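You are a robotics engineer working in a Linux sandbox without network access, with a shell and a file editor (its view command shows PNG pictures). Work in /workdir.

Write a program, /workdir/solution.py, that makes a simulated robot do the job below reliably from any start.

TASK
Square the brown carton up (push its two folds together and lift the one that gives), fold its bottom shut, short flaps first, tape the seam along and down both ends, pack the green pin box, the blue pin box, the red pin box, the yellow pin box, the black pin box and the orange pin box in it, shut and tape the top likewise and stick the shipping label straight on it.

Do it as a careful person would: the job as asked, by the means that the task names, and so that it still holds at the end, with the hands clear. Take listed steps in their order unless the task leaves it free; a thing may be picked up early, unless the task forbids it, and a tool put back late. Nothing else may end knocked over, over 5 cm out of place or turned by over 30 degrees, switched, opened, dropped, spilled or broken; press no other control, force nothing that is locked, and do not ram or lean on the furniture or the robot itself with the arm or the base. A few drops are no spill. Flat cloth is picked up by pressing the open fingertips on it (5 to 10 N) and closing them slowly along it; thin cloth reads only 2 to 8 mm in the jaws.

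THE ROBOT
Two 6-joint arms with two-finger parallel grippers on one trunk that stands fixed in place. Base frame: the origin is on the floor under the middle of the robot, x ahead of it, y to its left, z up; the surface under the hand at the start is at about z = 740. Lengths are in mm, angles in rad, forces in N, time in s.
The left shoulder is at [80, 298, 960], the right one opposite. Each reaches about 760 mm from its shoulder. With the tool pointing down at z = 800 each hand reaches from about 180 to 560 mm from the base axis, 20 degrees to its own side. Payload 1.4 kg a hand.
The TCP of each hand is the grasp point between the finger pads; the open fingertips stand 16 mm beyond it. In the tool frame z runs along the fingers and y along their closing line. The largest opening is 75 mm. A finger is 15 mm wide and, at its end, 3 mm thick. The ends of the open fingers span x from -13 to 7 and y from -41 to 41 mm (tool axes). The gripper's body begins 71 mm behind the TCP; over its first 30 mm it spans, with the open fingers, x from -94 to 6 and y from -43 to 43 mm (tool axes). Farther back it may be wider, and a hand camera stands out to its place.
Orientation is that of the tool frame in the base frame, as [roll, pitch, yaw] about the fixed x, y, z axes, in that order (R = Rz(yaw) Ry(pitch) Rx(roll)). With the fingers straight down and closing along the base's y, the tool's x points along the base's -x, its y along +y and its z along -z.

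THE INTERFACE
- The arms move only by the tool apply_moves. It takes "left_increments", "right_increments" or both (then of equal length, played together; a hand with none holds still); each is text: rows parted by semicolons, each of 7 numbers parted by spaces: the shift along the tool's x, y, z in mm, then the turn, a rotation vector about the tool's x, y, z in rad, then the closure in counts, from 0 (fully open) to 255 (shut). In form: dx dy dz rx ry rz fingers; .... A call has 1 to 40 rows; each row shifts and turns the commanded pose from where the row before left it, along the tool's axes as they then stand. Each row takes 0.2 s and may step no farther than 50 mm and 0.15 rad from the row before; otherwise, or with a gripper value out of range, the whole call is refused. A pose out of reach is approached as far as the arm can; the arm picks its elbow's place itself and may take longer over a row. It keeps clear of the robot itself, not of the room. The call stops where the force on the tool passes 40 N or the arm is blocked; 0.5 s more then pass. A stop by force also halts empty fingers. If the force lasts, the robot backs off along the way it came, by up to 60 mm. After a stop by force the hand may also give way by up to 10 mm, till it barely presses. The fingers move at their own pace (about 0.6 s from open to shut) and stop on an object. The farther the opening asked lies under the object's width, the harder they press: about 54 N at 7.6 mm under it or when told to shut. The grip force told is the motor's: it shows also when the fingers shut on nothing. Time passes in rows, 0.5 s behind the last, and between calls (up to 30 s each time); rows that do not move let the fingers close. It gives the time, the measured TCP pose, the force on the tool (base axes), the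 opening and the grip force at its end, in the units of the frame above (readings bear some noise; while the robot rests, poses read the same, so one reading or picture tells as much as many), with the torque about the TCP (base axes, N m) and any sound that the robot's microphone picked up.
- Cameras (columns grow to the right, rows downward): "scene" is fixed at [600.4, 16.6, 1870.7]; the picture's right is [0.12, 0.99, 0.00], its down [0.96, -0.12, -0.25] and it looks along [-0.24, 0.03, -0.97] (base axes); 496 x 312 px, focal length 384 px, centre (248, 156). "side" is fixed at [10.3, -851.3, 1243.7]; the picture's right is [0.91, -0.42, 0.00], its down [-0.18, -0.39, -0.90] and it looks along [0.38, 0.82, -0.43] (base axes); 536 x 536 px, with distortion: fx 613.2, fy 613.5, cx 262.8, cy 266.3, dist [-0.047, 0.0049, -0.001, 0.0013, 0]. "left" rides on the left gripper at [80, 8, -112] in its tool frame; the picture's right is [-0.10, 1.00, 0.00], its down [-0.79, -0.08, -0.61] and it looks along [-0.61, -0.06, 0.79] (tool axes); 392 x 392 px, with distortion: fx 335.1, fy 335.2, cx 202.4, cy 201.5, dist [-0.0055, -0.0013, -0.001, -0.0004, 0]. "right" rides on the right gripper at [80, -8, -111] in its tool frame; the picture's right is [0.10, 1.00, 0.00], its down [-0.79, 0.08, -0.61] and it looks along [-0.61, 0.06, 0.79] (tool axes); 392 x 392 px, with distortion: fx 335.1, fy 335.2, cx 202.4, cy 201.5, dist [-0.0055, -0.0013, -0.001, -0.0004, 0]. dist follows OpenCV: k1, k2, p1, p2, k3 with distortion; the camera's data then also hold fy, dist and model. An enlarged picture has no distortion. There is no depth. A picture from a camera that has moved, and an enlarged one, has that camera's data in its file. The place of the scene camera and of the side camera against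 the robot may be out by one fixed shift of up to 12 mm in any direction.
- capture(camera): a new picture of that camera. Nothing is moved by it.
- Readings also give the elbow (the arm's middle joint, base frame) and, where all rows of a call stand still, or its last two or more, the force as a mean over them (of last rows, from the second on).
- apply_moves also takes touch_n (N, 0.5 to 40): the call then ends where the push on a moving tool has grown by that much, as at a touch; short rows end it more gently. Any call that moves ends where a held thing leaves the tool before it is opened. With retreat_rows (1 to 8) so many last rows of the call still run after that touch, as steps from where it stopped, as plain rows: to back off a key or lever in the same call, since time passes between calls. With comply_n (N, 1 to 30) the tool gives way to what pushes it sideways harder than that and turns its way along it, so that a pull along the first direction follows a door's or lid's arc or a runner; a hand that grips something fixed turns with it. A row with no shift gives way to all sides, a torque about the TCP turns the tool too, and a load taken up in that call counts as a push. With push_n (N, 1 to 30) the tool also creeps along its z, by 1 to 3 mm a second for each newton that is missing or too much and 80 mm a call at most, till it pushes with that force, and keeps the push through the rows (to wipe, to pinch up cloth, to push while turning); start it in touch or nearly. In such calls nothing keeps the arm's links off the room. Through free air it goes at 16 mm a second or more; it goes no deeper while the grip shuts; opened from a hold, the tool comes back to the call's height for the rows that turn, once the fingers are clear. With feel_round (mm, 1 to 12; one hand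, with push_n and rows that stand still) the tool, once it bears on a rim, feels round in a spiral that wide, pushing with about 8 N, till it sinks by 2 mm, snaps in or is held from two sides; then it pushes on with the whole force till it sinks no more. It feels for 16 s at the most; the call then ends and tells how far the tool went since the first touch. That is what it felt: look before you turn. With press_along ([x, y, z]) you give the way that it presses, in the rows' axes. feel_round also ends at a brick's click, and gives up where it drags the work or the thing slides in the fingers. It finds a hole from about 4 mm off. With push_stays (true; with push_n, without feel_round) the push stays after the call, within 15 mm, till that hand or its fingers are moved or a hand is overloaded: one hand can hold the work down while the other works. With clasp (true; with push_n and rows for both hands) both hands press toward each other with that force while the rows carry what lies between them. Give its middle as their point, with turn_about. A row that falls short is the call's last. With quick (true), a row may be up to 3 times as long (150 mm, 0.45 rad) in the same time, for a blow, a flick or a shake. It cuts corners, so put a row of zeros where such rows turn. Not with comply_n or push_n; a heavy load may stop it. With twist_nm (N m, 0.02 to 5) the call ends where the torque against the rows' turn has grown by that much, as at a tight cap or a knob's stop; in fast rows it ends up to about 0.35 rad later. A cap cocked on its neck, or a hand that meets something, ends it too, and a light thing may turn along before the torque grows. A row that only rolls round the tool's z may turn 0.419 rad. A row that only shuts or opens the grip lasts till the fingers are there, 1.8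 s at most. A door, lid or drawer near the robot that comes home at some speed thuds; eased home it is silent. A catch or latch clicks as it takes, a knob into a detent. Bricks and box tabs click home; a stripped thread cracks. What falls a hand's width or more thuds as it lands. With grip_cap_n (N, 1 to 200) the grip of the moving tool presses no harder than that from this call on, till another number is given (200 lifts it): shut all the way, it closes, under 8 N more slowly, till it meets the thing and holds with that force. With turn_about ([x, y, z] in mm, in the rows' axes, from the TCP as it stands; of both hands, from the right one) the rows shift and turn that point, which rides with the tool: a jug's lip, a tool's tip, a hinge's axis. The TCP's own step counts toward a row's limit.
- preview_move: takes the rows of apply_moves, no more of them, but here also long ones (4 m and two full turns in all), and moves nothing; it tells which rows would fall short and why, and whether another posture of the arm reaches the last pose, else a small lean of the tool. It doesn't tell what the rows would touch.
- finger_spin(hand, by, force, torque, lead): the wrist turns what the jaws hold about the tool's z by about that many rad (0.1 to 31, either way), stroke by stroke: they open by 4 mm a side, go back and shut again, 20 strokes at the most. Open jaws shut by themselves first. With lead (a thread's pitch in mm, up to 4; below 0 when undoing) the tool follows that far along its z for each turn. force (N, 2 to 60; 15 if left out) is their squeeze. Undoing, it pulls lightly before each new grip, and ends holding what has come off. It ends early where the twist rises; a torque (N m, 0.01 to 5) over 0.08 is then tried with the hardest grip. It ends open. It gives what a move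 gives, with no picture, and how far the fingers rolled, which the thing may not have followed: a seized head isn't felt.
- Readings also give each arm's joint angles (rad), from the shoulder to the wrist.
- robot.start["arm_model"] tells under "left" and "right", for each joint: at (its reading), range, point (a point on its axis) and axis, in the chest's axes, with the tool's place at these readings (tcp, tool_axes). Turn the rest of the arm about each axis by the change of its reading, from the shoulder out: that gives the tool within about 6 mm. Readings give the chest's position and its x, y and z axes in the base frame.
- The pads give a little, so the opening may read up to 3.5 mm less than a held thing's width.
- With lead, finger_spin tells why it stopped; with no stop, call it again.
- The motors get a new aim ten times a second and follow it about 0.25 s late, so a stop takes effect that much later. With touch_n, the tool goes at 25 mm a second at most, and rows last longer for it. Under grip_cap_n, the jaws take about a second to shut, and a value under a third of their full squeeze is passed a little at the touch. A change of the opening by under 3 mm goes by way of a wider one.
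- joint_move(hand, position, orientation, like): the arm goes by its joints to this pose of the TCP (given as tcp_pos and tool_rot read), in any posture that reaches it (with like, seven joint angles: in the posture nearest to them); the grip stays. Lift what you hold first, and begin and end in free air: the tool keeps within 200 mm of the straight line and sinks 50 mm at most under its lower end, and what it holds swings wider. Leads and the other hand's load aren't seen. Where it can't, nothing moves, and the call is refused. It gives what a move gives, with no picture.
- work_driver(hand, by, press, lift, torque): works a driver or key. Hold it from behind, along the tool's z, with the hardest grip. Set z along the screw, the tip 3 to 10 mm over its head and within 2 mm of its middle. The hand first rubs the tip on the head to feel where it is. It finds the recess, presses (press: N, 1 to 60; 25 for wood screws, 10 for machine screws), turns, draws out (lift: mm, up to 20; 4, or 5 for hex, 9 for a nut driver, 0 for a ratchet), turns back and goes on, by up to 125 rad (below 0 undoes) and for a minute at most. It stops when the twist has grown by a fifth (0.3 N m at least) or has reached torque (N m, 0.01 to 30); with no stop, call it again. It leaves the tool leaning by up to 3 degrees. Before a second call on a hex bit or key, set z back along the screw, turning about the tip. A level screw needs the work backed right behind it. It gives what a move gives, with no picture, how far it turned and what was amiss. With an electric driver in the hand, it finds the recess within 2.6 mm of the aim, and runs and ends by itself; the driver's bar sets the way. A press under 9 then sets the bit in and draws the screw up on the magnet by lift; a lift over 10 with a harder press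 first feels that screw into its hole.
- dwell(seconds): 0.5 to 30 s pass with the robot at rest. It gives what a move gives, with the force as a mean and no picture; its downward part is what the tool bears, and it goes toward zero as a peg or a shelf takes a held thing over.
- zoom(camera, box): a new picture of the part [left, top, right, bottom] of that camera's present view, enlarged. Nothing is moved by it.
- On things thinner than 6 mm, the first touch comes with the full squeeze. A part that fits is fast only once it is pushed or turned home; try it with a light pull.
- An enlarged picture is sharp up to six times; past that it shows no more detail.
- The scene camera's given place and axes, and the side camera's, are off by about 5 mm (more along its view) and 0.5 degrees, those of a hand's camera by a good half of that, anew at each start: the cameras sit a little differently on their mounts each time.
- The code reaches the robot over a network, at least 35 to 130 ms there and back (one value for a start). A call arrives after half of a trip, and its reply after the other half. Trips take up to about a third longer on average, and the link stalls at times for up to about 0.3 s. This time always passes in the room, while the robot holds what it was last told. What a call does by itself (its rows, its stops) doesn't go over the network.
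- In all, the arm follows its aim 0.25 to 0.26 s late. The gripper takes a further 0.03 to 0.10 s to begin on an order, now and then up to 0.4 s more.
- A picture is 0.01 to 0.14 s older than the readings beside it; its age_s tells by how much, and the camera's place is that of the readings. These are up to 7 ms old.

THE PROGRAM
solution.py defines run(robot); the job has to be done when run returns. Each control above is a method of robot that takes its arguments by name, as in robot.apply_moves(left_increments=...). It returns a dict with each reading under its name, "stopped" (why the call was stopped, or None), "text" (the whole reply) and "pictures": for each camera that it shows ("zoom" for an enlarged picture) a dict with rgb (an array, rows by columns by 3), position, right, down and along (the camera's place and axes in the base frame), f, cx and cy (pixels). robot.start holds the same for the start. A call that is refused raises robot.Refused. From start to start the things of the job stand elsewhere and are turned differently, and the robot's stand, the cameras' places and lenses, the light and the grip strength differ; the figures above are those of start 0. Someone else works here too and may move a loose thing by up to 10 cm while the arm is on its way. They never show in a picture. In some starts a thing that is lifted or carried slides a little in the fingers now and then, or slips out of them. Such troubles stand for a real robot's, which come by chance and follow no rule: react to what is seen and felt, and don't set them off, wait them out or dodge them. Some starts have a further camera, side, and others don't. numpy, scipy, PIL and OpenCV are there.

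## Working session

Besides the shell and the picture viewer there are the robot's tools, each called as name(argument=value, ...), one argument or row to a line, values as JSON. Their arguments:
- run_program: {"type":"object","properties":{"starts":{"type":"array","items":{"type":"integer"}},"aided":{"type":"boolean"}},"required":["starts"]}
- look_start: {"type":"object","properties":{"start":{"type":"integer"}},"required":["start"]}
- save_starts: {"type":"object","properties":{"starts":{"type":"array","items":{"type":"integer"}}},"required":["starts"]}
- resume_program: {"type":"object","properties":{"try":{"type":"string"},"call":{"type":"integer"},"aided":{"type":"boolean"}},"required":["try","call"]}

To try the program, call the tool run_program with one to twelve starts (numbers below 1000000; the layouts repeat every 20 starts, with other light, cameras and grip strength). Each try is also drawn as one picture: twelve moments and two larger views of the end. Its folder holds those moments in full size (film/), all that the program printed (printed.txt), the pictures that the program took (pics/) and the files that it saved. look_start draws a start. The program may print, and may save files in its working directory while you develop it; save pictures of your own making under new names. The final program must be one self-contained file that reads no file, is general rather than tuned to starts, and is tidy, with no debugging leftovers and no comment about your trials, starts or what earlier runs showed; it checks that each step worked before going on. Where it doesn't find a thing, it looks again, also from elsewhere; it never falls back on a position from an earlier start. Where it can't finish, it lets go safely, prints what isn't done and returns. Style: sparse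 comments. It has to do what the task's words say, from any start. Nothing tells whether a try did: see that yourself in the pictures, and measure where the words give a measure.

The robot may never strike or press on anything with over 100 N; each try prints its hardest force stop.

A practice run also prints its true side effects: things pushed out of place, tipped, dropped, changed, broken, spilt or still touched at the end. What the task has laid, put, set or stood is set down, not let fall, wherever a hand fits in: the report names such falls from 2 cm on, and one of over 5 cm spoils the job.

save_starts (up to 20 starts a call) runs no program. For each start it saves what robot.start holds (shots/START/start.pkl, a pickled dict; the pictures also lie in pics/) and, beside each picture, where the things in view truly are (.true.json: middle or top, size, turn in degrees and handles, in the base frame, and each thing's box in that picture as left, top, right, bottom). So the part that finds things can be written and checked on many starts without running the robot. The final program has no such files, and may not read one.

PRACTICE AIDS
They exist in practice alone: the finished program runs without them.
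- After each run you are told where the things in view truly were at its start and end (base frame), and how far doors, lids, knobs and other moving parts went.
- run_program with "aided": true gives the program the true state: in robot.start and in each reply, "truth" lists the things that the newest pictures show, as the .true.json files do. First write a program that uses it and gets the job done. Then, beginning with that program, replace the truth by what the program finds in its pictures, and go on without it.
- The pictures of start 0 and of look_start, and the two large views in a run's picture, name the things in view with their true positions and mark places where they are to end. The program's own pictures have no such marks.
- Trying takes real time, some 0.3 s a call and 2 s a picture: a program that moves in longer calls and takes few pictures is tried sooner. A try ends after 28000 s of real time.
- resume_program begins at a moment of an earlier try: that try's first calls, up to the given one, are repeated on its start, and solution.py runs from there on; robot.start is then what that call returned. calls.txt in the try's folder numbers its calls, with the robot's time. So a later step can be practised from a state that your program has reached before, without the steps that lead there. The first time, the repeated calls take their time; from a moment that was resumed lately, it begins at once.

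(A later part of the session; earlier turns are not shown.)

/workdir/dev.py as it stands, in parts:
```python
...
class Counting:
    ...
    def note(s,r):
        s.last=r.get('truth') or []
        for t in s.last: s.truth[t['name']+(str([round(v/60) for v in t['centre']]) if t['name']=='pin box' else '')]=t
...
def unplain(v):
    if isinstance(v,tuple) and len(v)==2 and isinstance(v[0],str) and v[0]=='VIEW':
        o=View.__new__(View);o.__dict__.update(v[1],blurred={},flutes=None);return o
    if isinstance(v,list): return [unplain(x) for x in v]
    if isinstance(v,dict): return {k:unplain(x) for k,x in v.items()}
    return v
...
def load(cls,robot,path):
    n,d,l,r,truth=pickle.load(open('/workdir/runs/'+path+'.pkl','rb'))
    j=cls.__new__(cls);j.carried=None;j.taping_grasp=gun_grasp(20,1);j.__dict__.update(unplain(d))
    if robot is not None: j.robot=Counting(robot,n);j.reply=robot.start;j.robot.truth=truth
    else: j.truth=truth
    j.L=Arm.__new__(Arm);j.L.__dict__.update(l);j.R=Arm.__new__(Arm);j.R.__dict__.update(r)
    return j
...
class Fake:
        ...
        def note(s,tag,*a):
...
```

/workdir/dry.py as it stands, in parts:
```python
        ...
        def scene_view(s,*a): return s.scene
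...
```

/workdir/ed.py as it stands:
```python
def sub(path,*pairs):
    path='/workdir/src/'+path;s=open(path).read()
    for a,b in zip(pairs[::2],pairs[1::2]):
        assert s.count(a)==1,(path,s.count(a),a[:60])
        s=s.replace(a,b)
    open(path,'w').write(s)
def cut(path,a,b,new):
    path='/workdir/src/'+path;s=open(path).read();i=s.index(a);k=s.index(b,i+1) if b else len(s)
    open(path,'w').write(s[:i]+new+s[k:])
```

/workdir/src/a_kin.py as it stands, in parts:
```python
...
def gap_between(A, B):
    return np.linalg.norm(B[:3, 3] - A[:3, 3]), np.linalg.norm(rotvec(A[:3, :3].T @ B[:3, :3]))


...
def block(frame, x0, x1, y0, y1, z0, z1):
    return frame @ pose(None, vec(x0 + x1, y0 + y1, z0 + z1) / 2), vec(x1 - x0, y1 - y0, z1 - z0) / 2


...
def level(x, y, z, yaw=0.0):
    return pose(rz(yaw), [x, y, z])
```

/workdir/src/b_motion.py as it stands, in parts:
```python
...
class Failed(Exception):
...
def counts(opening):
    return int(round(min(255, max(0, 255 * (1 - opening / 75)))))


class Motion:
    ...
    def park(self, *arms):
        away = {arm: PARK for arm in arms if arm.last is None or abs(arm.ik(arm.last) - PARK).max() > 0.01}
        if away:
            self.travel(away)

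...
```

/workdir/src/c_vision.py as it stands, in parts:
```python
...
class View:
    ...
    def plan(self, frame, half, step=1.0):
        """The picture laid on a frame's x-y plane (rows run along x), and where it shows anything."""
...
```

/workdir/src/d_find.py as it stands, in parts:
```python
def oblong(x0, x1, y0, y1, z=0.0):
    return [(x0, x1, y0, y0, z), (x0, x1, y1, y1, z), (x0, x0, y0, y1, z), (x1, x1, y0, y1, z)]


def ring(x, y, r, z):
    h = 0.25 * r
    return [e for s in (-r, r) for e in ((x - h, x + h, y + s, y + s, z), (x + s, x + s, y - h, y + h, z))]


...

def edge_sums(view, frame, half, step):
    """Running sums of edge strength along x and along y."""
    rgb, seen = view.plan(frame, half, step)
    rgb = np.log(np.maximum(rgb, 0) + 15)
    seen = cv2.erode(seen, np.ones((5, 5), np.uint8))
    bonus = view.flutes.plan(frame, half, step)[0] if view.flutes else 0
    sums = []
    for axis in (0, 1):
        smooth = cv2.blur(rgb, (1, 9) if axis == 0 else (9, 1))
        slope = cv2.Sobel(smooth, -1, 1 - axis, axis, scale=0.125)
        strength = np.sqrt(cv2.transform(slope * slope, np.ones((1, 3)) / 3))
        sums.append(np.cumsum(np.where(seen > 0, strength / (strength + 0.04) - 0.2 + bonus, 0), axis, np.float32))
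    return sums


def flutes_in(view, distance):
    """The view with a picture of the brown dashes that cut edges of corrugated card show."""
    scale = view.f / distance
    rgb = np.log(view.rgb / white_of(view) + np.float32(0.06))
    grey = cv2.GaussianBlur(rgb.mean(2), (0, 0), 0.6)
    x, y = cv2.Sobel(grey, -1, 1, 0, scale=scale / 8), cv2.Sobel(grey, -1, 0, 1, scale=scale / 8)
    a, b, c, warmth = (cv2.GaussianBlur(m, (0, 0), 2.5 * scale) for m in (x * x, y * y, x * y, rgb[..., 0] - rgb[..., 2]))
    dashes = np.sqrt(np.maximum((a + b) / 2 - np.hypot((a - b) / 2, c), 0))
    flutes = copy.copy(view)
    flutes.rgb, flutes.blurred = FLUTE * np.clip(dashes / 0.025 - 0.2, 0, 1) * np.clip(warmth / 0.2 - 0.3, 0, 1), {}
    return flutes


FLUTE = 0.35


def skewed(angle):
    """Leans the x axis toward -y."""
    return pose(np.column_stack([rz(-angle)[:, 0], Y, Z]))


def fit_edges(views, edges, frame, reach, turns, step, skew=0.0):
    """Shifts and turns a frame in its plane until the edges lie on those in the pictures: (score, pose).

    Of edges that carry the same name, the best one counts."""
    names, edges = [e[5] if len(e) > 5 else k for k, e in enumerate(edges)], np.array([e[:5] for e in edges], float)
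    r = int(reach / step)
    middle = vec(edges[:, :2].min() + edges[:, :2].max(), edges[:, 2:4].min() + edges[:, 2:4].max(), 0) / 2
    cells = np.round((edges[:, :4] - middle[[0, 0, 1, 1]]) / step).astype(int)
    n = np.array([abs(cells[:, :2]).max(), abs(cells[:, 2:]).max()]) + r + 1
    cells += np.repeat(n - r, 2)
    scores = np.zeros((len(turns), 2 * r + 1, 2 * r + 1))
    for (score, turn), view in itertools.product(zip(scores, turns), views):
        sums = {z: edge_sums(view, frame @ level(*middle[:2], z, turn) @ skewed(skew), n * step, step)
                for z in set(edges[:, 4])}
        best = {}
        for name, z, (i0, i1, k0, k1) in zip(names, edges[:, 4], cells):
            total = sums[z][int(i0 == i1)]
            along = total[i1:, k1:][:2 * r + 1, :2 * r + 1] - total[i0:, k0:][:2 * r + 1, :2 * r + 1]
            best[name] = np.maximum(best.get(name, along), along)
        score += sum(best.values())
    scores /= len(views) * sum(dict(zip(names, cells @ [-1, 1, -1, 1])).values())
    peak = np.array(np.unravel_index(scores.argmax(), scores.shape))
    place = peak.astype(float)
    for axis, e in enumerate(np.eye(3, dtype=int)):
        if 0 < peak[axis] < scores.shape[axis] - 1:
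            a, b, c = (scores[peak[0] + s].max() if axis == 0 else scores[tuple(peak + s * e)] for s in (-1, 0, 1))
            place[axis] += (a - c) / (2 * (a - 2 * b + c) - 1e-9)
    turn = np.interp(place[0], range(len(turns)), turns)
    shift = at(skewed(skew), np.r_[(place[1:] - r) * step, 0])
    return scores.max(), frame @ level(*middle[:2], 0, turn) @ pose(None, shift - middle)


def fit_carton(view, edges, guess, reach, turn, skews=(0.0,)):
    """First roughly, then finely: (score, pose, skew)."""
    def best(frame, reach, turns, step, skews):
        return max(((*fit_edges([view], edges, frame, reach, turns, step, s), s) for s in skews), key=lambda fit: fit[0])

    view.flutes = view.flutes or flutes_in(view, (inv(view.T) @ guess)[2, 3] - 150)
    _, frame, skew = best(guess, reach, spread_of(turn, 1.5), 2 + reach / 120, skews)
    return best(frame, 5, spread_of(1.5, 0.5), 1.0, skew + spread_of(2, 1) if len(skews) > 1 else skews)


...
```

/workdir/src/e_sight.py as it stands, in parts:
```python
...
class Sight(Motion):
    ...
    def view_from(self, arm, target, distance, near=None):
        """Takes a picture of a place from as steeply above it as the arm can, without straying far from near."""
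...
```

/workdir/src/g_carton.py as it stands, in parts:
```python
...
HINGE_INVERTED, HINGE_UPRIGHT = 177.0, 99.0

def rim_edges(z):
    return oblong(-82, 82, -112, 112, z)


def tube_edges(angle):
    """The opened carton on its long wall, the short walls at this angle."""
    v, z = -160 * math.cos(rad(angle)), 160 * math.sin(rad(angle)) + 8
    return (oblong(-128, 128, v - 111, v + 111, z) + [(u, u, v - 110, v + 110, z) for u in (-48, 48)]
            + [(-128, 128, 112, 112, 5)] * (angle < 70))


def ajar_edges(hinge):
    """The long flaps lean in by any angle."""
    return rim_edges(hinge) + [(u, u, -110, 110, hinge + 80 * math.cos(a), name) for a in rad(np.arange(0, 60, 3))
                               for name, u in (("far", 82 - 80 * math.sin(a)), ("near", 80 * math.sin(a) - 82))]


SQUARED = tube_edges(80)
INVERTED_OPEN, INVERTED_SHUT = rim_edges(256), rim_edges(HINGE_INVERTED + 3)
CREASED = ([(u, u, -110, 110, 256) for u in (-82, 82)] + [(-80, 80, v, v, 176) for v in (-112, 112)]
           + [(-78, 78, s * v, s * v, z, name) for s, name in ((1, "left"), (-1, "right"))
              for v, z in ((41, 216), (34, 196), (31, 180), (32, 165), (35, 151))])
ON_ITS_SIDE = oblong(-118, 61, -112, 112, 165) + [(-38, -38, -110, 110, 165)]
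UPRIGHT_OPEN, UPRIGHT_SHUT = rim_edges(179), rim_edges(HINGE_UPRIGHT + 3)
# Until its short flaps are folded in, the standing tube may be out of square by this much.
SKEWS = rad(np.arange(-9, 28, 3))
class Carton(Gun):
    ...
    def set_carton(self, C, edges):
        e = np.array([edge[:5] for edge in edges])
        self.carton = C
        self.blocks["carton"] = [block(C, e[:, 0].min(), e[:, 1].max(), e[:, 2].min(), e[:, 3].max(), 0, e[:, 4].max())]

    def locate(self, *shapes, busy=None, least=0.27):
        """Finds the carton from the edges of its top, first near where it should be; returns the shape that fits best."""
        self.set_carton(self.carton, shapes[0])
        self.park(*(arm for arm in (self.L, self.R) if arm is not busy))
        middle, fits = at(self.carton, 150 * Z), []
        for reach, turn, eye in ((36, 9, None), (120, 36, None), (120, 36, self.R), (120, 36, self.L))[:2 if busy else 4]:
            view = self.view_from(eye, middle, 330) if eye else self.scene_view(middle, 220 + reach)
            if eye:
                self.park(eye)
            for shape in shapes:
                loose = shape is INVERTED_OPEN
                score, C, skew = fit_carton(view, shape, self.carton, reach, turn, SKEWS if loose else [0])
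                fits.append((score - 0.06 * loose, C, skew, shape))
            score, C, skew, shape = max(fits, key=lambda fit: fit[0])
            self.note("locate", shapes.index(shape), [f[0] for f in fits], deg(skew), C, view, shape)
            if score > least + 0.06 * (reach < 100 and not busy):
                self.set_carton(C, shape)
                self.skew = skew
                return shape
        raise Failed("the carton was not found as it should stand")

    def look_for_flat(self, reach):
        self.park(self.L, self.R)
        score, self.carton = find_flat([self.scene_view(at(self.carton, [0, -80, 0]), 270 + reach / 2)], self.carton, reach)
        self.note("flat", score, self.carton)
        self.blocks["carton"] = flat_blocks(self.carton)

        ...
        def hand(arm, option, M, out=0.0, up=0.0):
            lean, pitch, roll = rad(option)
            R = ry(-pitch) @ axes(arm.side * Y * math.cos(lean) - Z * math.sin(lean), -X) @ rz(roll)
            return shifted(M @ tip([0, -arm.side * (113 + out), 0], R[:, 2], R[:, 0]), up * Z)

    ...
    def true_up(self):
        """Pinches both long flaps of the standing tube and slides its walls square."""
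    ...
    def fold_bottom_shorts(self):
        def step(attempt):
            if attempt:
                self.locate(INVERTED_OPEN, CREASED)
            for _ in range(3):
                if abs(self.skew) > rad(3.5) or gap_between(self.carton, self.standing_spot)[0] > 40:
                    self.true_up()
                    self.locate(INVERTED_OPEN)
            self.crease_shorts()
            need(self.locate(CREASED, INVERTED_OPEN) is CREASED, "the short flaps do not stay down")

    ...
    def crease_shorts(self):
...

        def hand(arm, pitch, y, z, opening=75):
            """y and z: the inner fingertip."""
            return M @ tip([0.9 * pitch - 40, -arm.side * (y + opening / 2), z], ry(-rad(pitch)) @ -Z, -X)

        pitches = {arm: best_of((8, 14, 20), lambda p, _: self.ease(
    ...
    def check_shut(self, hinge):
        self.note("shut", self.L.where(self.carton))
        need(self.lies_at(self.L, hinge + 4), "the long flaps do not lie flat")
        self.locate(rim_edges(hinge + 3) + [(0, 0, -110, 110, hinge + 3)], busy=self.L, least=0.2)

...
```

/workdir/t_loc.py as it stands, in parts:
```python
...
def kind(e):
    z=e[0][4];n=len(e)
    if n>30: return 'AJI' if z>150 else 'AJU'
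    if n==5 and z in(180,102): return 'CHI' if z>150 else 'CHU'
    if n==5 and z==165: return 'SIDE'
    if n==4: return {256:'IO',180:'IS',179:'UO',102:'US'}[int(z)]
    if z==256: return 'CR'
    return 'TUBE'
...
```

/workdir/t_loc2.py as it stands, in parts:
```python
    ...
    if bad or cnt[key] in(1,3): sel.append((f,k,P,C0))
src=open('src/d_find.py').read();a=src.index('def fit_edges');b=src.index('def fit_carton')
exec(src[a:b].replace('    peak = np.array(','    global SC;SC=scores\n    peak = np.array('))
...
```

```bash
cd /workdir && cat > tmp/e.py <<'EOF'
from ed import *
sub('d_find.py','''FLUTE * np.clip(''','''0.35 * np.clip(''','''FLUTE = 0.35


''','''''',
'def fit_edges(views, edges, frame, reach, turns, step, skew=0.0):','def fit_edges(views, edges, frame, reach, turns, step, skew=0.0, pull=0.0):',
'''    Of edges that carry the same name, the best one counts."""''','''    Of edges that carry the same name, the best one counts; pull favours small shifts."""''',
'''    peak = np.array(np.unravel_index(scores.argmax(), scores.shape))
''','''    favour = -pull * np.minimum(np.hypot(*np.mgrid[-r:r + 1, -r:r + 1]) * step, 50)
    peak = np.array(np.unravel_index((scores + favour).argmax(), scores.shape))
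''','''    return scores.max(), frame @ level(''','''    return scores[tuple(peak)], frame @ level(''',
'''        return max(((*fit_edges([view], edges, frame, reach, turns, step, s), s) for s in skews), key=lambda fit: fit[0])

''','''        return max(((*fit_edges([view], edges, frame, reach, turns, step, s, 6e-4), s) for s in skews), key=lambda fit: fit[0])

    (x0, x1, y0, y1, _), (x, y, _) = bounds(edges), at(inv(guess), view.T[:3, 3])
    edges = edges + [foot for foot, facing in zip(oblong(x0, x1, y0, y1), (y0 - y, y - y1, x0 - x, x - x1)) if facing > 50]
''','''2 + reach / 120, skews)''','''2.1 + reach / 160, skews)''',
'''def ring(''','''def bounds(edges):
    e = np.array([edge[:5] for edge in edges])
    return e[:, 0].min(), e[:, 1].max(), e[:, 2].min(), e[:, 3].max(), e[:, 4].max()


def ring(''','''    """First roughly, then finely: (score, pose, skew)."""''','''    """Fits the edges, and those on the table that face the camera, first roughly, then finely: (score, pose, skew)."""''')
cut('g_carton.py','CREASED = (','ON_ITS_SIDE =','''CREASED, HALF_CREASED = creased_edges((60, 75, 87, 98, 108)), creased_edges((5, 14, 23, 32, 42))
''')
sub('g_carton.py','''SQUARED = tube_edges(80)''','''def creased_edges(angles):
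    """Bottom up, each short flap folded in by one of these angles."""
    return ([(u, u, -110, 110, 256) for u in (-82, 82)] + [(-80, 80, v, v, 176) for v in (-112, 112)]
            + [(-78, 78, *[s * (111 - 80 * math.sin(a))] * 2, 176 + 80 * math.cos(a), name)
               for s, name in ((1, "left"), (-1, "right")) for a in rad(angles)])


SQUARED = tube_edges(80)''',
'''        e = np.array([edge[:5] for edge in edges])
        self.carton = C
        self.blocks["carton"] = [block(C, e[:, 0].min(), e[:, 1].max(), e[:, 2].min(), e[:, 3].max(), 0, e[:, 4].max())]
''','''        *plan, height = bounds(edges)
        self.carton, self.blocks["carton"] = C, [block(C, *plan, 0, height)]
''')
cut('g_carton.py','    def locate(self','    def look_for_flat','''    def locate(self, *shapes, busy=None, least=0.33):
        """Finds the carton from its edges, first turned as it should be; returns the shape that fits best."""
        self.set_carton(self.carton, shapes[0])
        self.park(*(arm for arm in (self.L, self.R) if arm is not busy))
        middle, fits = at(self.carton, 150 * Z), []
        looks = [(110, 9, None, 0.08), (125, 36, None, 0), (125, 36, self.R, 0), (125, 36, self.L, 0)]
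        for reach, turn, eye, more in [(30, 9, None, 0), (60, 18, None, 0)] if busy else looks:
            view = self.view_from(eye, middle, 330) if eye else self.scene_view(middle, 235 + 2.5 * turn)
            if eye:
                self.park(eye)
            for shape in shapes:
                loose = shape is INVERTED_OPEN or shape is HALF_CREASED
                score, C, skew = fit_carton(view, shape, self.carton, reach, turn, SKEWS if loose else [0])
                fits.append((score - 0.06 * loose, C, skew, shape))
            score, C, skew, shape = max(fits, key=lambda fit: fit[0])
            self.note("locate", shapes.index(shape), [f[0] for f in fits], deg(skew), C, view, shape)
            if score > least + more:
                self.set_carton(C, shape)
                self.skew = skew
                return shape
        raise Failed("the carton was not found as it should stand")

''')
sub('g_carton.py','''                self.locate(INVERTED_OPEN, CREASED)
            for _ in range(3):
                if abs(self.skew) > rad(3.5) or gap_between(self.carton, self.standing_spot)[0] > 40:
                    self.true_up()
                    self.locate(INVERTED_OPEN)
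''','''                self.locate(HALF_CREASED, CREASED)
            for _ in range(3):
                if abs(self.skew) > rad(3.5) or gap_between(self.carton, self.standing_spot)[0] > 40:
                    self.true_up()
                    self.locate(*[HALF_CREASED, CREASED] if attempt else [INVERTED_OPEN])
''','''        def hand(arm, pitch, y, z, opening=75):
            """y and z: the inner fingertip."""
            return M @ tip([0.9 * pitch - 40, -arm.side * (y + opening / 2), z], ry(-rad(pitch)) @ -Z, -X)
''','''        def hand(arm, pitch, y, z):
            """y and z: the inner fingertip. The hands lean apart."""
            way = rx(arm.side * rad(np.interp(z, [-25, 10], [4, 9]))) @ ry(-rad(pitch))
            return M @ tip(vec(0.9 * pitch - 40, -arm.side * y, z) - 37.5 * arm.side * way[:, 1], way @ -Z, -X)
''')
EOF
python3 tmp/e.py; cat > t_loc3.py <<'EOF'
__name__='x'
exec(open('/workdir/t_loc.py').read())
import collections
cv2.setNumThreads(1)
cnt=collections.Counter();part=int(sys.argv[1]);sel=[]
rows={r[0]:r for r in pickle.load(open('tmp/loc.pkl','rb'))}
for f in sorted(_g.glob('runs/05[89]_start*/v_*.pkl')):
    v,e,C,C0,T=pickle.load(open(f,'rb'));k=kind(e);key=(f.split('/')[1],k);cnt[key]+=1
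    if v[1]['side']==0 and (cnt[key]==1 and (k in('TUBE','SIDE','IO') or hash(f)%2) or f in rows and k!='IO' and cnt[key]<5 and gap_between(*rows[f][2:4])[0]>9): sel.append(f)
sel=sorted(set(sel));R=collections.defaultdict(list);t0=time.time()
RIV={'TUBE':[INVERTED_OPEN],'IO':[SQUARED,CREASED],'CR':[INVERTED_OPEN,HALF_CREASED],'SIDE':[INVERTED_SHUT,UPRIGHT_OPEN],'IS':[ON_ITS_SIDE],'UO':[ON_ITS_SIDE]}
for f in sel[part::2]:
    v,e,C,C0,T=pickle.load(open(f,'rb'));k=kind(e);w=unplain(v);t=time.time()
    e=CREASED if k=='CR' else e
    s,F,sk=fit_carton(w,e,C0,30 if k[:2]=='CH' else 110,9,SKEWS if k=='IO' else [0]);t=time.time()-t
    riv=max([fit_carton(w,x,C0,110,3)[0] for x in RIV.get(k,[])]+[0])
    d=gap_between(F,C)[0];R[k].append((s,d,t,s-riv))
    if d>5: print(f,k,round(s,2),'moved',d.round(),'true err',gap_between(F,rows[f][2])[0].round() if f in rows else '')
    if time.time()-t0>200: break
for k,r in R.items(): r=np.array(r);print(k,len(r),'score %.2f %.2f'%(r[:,0].min(),np.median(r[:,0])),'cpu %.1f'%r[:,2].mean(),'lead %.2f %.2f'%(r[:,3].min(),np.median(r[:,3])))
EOF
export OMP_NUM_THREADS=1 OPENBLAS_NUM_THREADS=1 PYTHONHASHSEED=1; time (for p in 0 1; do timeout 300 python3 t_loc3.py $p > tmp/o$p 2>&1 & done; wait); cat tmp/o0 tmp/o1
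```

```text
runs/058_start22/v_336.pkl UO 0.6 moved 14.0 true err 1.0
runs/058_start29/v_184.pkl AJI 0.28 moved 56.0 true err 4.0
runs/059_start46/v_331.pkl UO 0.56 moved 33.0 true err 2.0
runs/059_start55/v_123.pkl IO 0.59 moved 13.0 true err 13.0
runs/059_start55/v_146.pkl CR 0.5 moved 9.0 true err 14.0
runs/059_start56/v_140.pkl CR 0.47 moved 39.0 true err 46.0
IO 11 score 0.59 0.70 cpu 3.1 lead 0.24 0.33
IS 10 score 0.31 0.45 cpu 0.4 lead 0.09 0.18
TUBE 13 score 0.32 0.43 cpu 0.4 lead -0.07 0.06
CR 8 score 0.47 0.60 cpu 1.4 lead -0.08 0.09
UO 8 score 0.55 0.67 cpu 0.4 lead 0.14 0.22
AJI 4 score 0.28 0.45 cpu 3.5 lead 0.28 0.45
SIDE 8 score 0.39 0.47 cpu 0.4 lead 0.01 0.14
AJU 2 score 0.60 0.61 cpu 3.9 lead 0.60 0.61
CHI 1 score 0.32 0.32 cpu 0.3 lead 0.32 0.32
US 1 score 0.50 0.50 cpu 0.4 lead 0.50 0.50
CHU 1 score 0.35 0.35 cpu 0.3 lead 0.35 0.35
runs/058_start22/v_337.pkl UO 0.62 moved 16.0 true err 2.0
runs/059_start51/v_562.pkl AJU 0.5 moved 39.0 true err 2.0
runs/059_start55/v_145.pkl CR 0.5 moved 10.0 true err 14.0
runs/059_start56/v_141.pkl CR 0.41 moved 39.0 true err 47.0
CR 9 score 0.41 0.57 cpu 1.3 lead -0.07 0.07
SIDE 11 score 0.34 0.50 cpu 0.4 lead 0.01 0.10
IO 12 score 0.68 0.74 cpu 3.2 lead 0.27 0.37
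CHI 6 score 0.22 0.31 cpu 0.3 lead 0.22 0.31
TUBE 10 score 0.32 0.39 cpu 0.5 lead -0.04 0.07
UO 5 score 0.62 0.70 cpu 0.4 lead 0.15 0.27
IS 3 score 0.44 0.46 cpu 0.4 lead 0.20 0.21
AJI 3 score 0.13 0.42 cpu 3.5 lead 0.13 0.42
US 3 score 0.47 0.47 cpu 0.4 lead 0.47 0.47
CHU 3 score 0.26 0.35 cpu 0.3 lead 0.26 0.35
AJU 1 score 0.50 0.50 cpu 4.3 lead 0.50 0.50
real	1m57.483s
user	3m42.589s
sys	0m2.693s
```

```bash
cd /workdir && cat > tmp/e.py <<'EOF'
from ed import *
sub('d_find.py','def edge_sums(view, frame, half, step):','def edge_sums(view, frame, half, step, cut):',
'bonus = view.flutes.plan(frame, half, step)[0] if view.flutes else 0','bonus = view.flutes.plan(frame, half, step)[0] - 0.24 if cut else 0',
'''    Of edges that carry the same name, the best one counts; pull favours small shifts."""
    names, edges = [e[5] if len(e) > 5 else k for k, e in enumerate(edges)], np.array([e[:5] for e in edges], float)
''','''    Edges with a name are cut through card; of those with the same name, the best counts. pull favours small shifts."""
    names, kinds = [e[5] if len(e) > 5 else k for k, e in enumerate(edges)], [(e[4], len(e) > 5) for e in edges]
    edges = np.array([e[:4] for e in edges], float)
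''','edges[:, 2:4].min() + edges[:, 2:4].max()','edges[:, 2:].min() + edges[:, 2:].max()','(edges[:, :4] - middle','(edges - middle',
'''        sums = {z: edge_sums(view, frame @ level(*middle[:2], z, turn) @ skewed(skew), n * step, step)
                for z in set(edges[:, 4])}''','''        sums = {(z, cut): edge_sums(view, frame @ level(*middle[:2], z, turn) @ skewed(skew), n * step, step, cut)
                for z, cut in set(kinds)}''','''        for name, z, (i0, i1, k0, k1) in zip(names, edges[:, 4], cells):
            total = sums[z][int(i0 == i1)]''','''        for name, kind, (i0, i1, k0, k1) in zip(names, kinds, cells):
            total = sums[kind][int(i0 == i1)]''')
sub('g_carton.py','''def rim_edges(z):
    return oblong(-82, 82, -112, 112, z)
''','''def top_edges(z):
    return oblong(-82, 82, -112, 112, z)


def rim_edges(z):
    return [(*edge, name) for edge, name in zip(top_edges(z), ("right", "left", "near", "far"))]
''','return rim_edges(hinge) + [','return top_edges(hinge) + [','rim_edges(HINGE_INVERTED + 3)','top_edges(HINGE_INVERTED + 3)',
'rim_edges(HINGE_UPRIGHT + 3)','top_edges(HINGE_UPRIGHT + 3)','self.locate(rim_edges(hinge + 3) + [(0, 0, -110, 110, hinge + 3)], busy=self.L, least=0.2)','self.locate(top_edges(hinge + 3) + [(0, 0, -110, 110, hinge + 3)], busy=self.L, least=0.17)',
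'''([(u, u, -110, 110, 256) for u in (-82, 82)] + [(-80, 80, v, v, 176) for v in (-112, 112)]''','''(rim_edges(256)[2:] + top_edges(176)[:2]''','least=0.33):','least=0.25):',
'(110, 9, None, 0.08)','(110, 9, None, 0.07)')
EOF
python3 tmp/e.py; sed -i "s/    e=CREASED if k=='CR' else e/    e={'CR':CREASED,'IO':INVERTED_OPEN,'UO':UPRIGHT_OPEN}.get(k,e)/; s/R\[k\].append((s,d,t,s-riv))/R[k].append((s,d,t,s-riv));s-riv<.04 and print('  close',f,k,round(s,2),round(riv,2))/" t_loc3.py; export OMP_NUM_THREADS=1 OPENBLAS_NUM_THREADS=1 PYTHONHASHSEED=1; time (for p in 0 1; do timeout 300 python3 t_loc3.py $p > tmp/o$p 2>&1 & done; wait); cat tmp/o0 tmp/o1
```

```text
runs/058_start22/v_336.pkl UO 0.4 moved 14.0 true err 0.0
runs/058_start29/v_184.pkl AJI 0.18 moved 50.0 true err 3.0
  close runs/058_start29/v_360.pkl SIDE 0.38 0.34
runs/059_start46/v_331.pkl UO 0.38 moved 33.0 true err 2.0
  close runs/059_start54/v_92.pkl TUBE 0.25 0.24
runs/059_start55/v_123.pkl IO 0.37 moved 13.0 true err 13.0
runs/059_start55/v_146.pkl CR 0.31 moved 10.0 true err 14.0
  close runs/059_start56/v_140.pkl CR 0.28 0.38
runs/059_start56/v_140.pkl CR 0.28 moved 39.0 true err 46.0
IO 11 score 0.37 0.50 cpu 2.7 lead 0.21 0.30
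IS 10 score 0.26 0.37 cpu 0.3 lead 0.07 0.16
TUBE 13 score 0.25 0.33 cpu 0.3 lead 0.01 0.16
CR 8 score 0.28 0.43 cpu 1.2 lead -0.10 0.10
UO 8 score 0.35 0.48 cpu 0.3 lead 0.17 0.20
AJI 4 score 0.18 0.32 cpu 3.6 lead 0.18 0.32
SIDE 8 score 0.32 0.38 cpu 0.3 lead 0.03 0.12
AJU 2 score 0.43 0.45 cpu 3.5 lead 0.43 0.45
CHI 1 score 0.25 0.25 cpu 0.2 lead 0.25 0.25
US 1 score 0.41 0.41 cpu 0.3 lead 0.41 0.41
CHU 1 score 0.30 0.30 cpu 0.2 lead 0.30 0.30
  close runs/058_start20/v_275.pkl SIDE 0.4 0.38
runs/058_start22/v_337.pkl UO 0.43 moved 16.0 true err 2.0
  close runs/058_start28/v_285.pkl AJI 0.02 0
runs/058_start29/v_199.pkl AJI 0.36 moved 45.0 true err 2.0
runs/059_start51/v_562.pkl AJU 0.4 moved 39.0 true err 2.0
runs/059_start55/v_145.pkl CR 0.32 moved 10.0 true err 14.0
  close runs/059_start56/v_141.pkl CR 0.23 0.32
runs/059_start56/v_141.pkl CR 0.23 moved 39.0 true err 47.0
CR 9 score 0.23 0.39 cpu 1.3 lead -0.09 0.09
SIDE 11 score 0.28 0.40 cpu 0.3 lead 0.02 0.10
IO 12 score 0.47 0.53 cpu 2.7 lead 0.20 0.34
CHI 6 score 0.18 0.25 cpu 0.2 lead 0.18 0.25
TUBE 10 score 0.25 0.31 cpu 0.3 lead 0.09 0.19
UO 5 score 0.43 0.51 cpu 0.3 lead 0.13 0.25
IS 3 score 0.36 0.37 cpu 0.3 lead 0.16 0.19
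AJI 3 score 0.02 0.36 cpu 3.9 lead 0.02 0.36
US 3 score 0.37 0.39 cpu 0.3 lead 0.37 0.39
CHU 3 score 0.21 0.28 cpu 0.2 lead 0.21 0.28
AJU 1 score 0.40 0.40 cpu 3.0 lead 0.40 0.40
real	1m39.670s
user	3m11.826s
sys	0m2.236s
```

```bash
cd /workdir; wc -l src/*; ls runs | tail -15
```

```text
   185 src/a_kin.py
   372 src/b_motion.py
   182 src/c_vision.py
   236 src/d_find.py
   131 src/e_sight.py
   200 src/f_gun.py
   666 src/g_carton.py
   161 src/h_tape.py
   163 src/i_pack.py
   131 src/j_label.py
    22 src/z_run.py
  2449 total
058_start29
058_start30
058_start31
059_start40
059_start42
059_start44
059_start46
059_start49
059_start50
059_start51
059_start53
059_start54
059_start55
059_start56
059_start59
```

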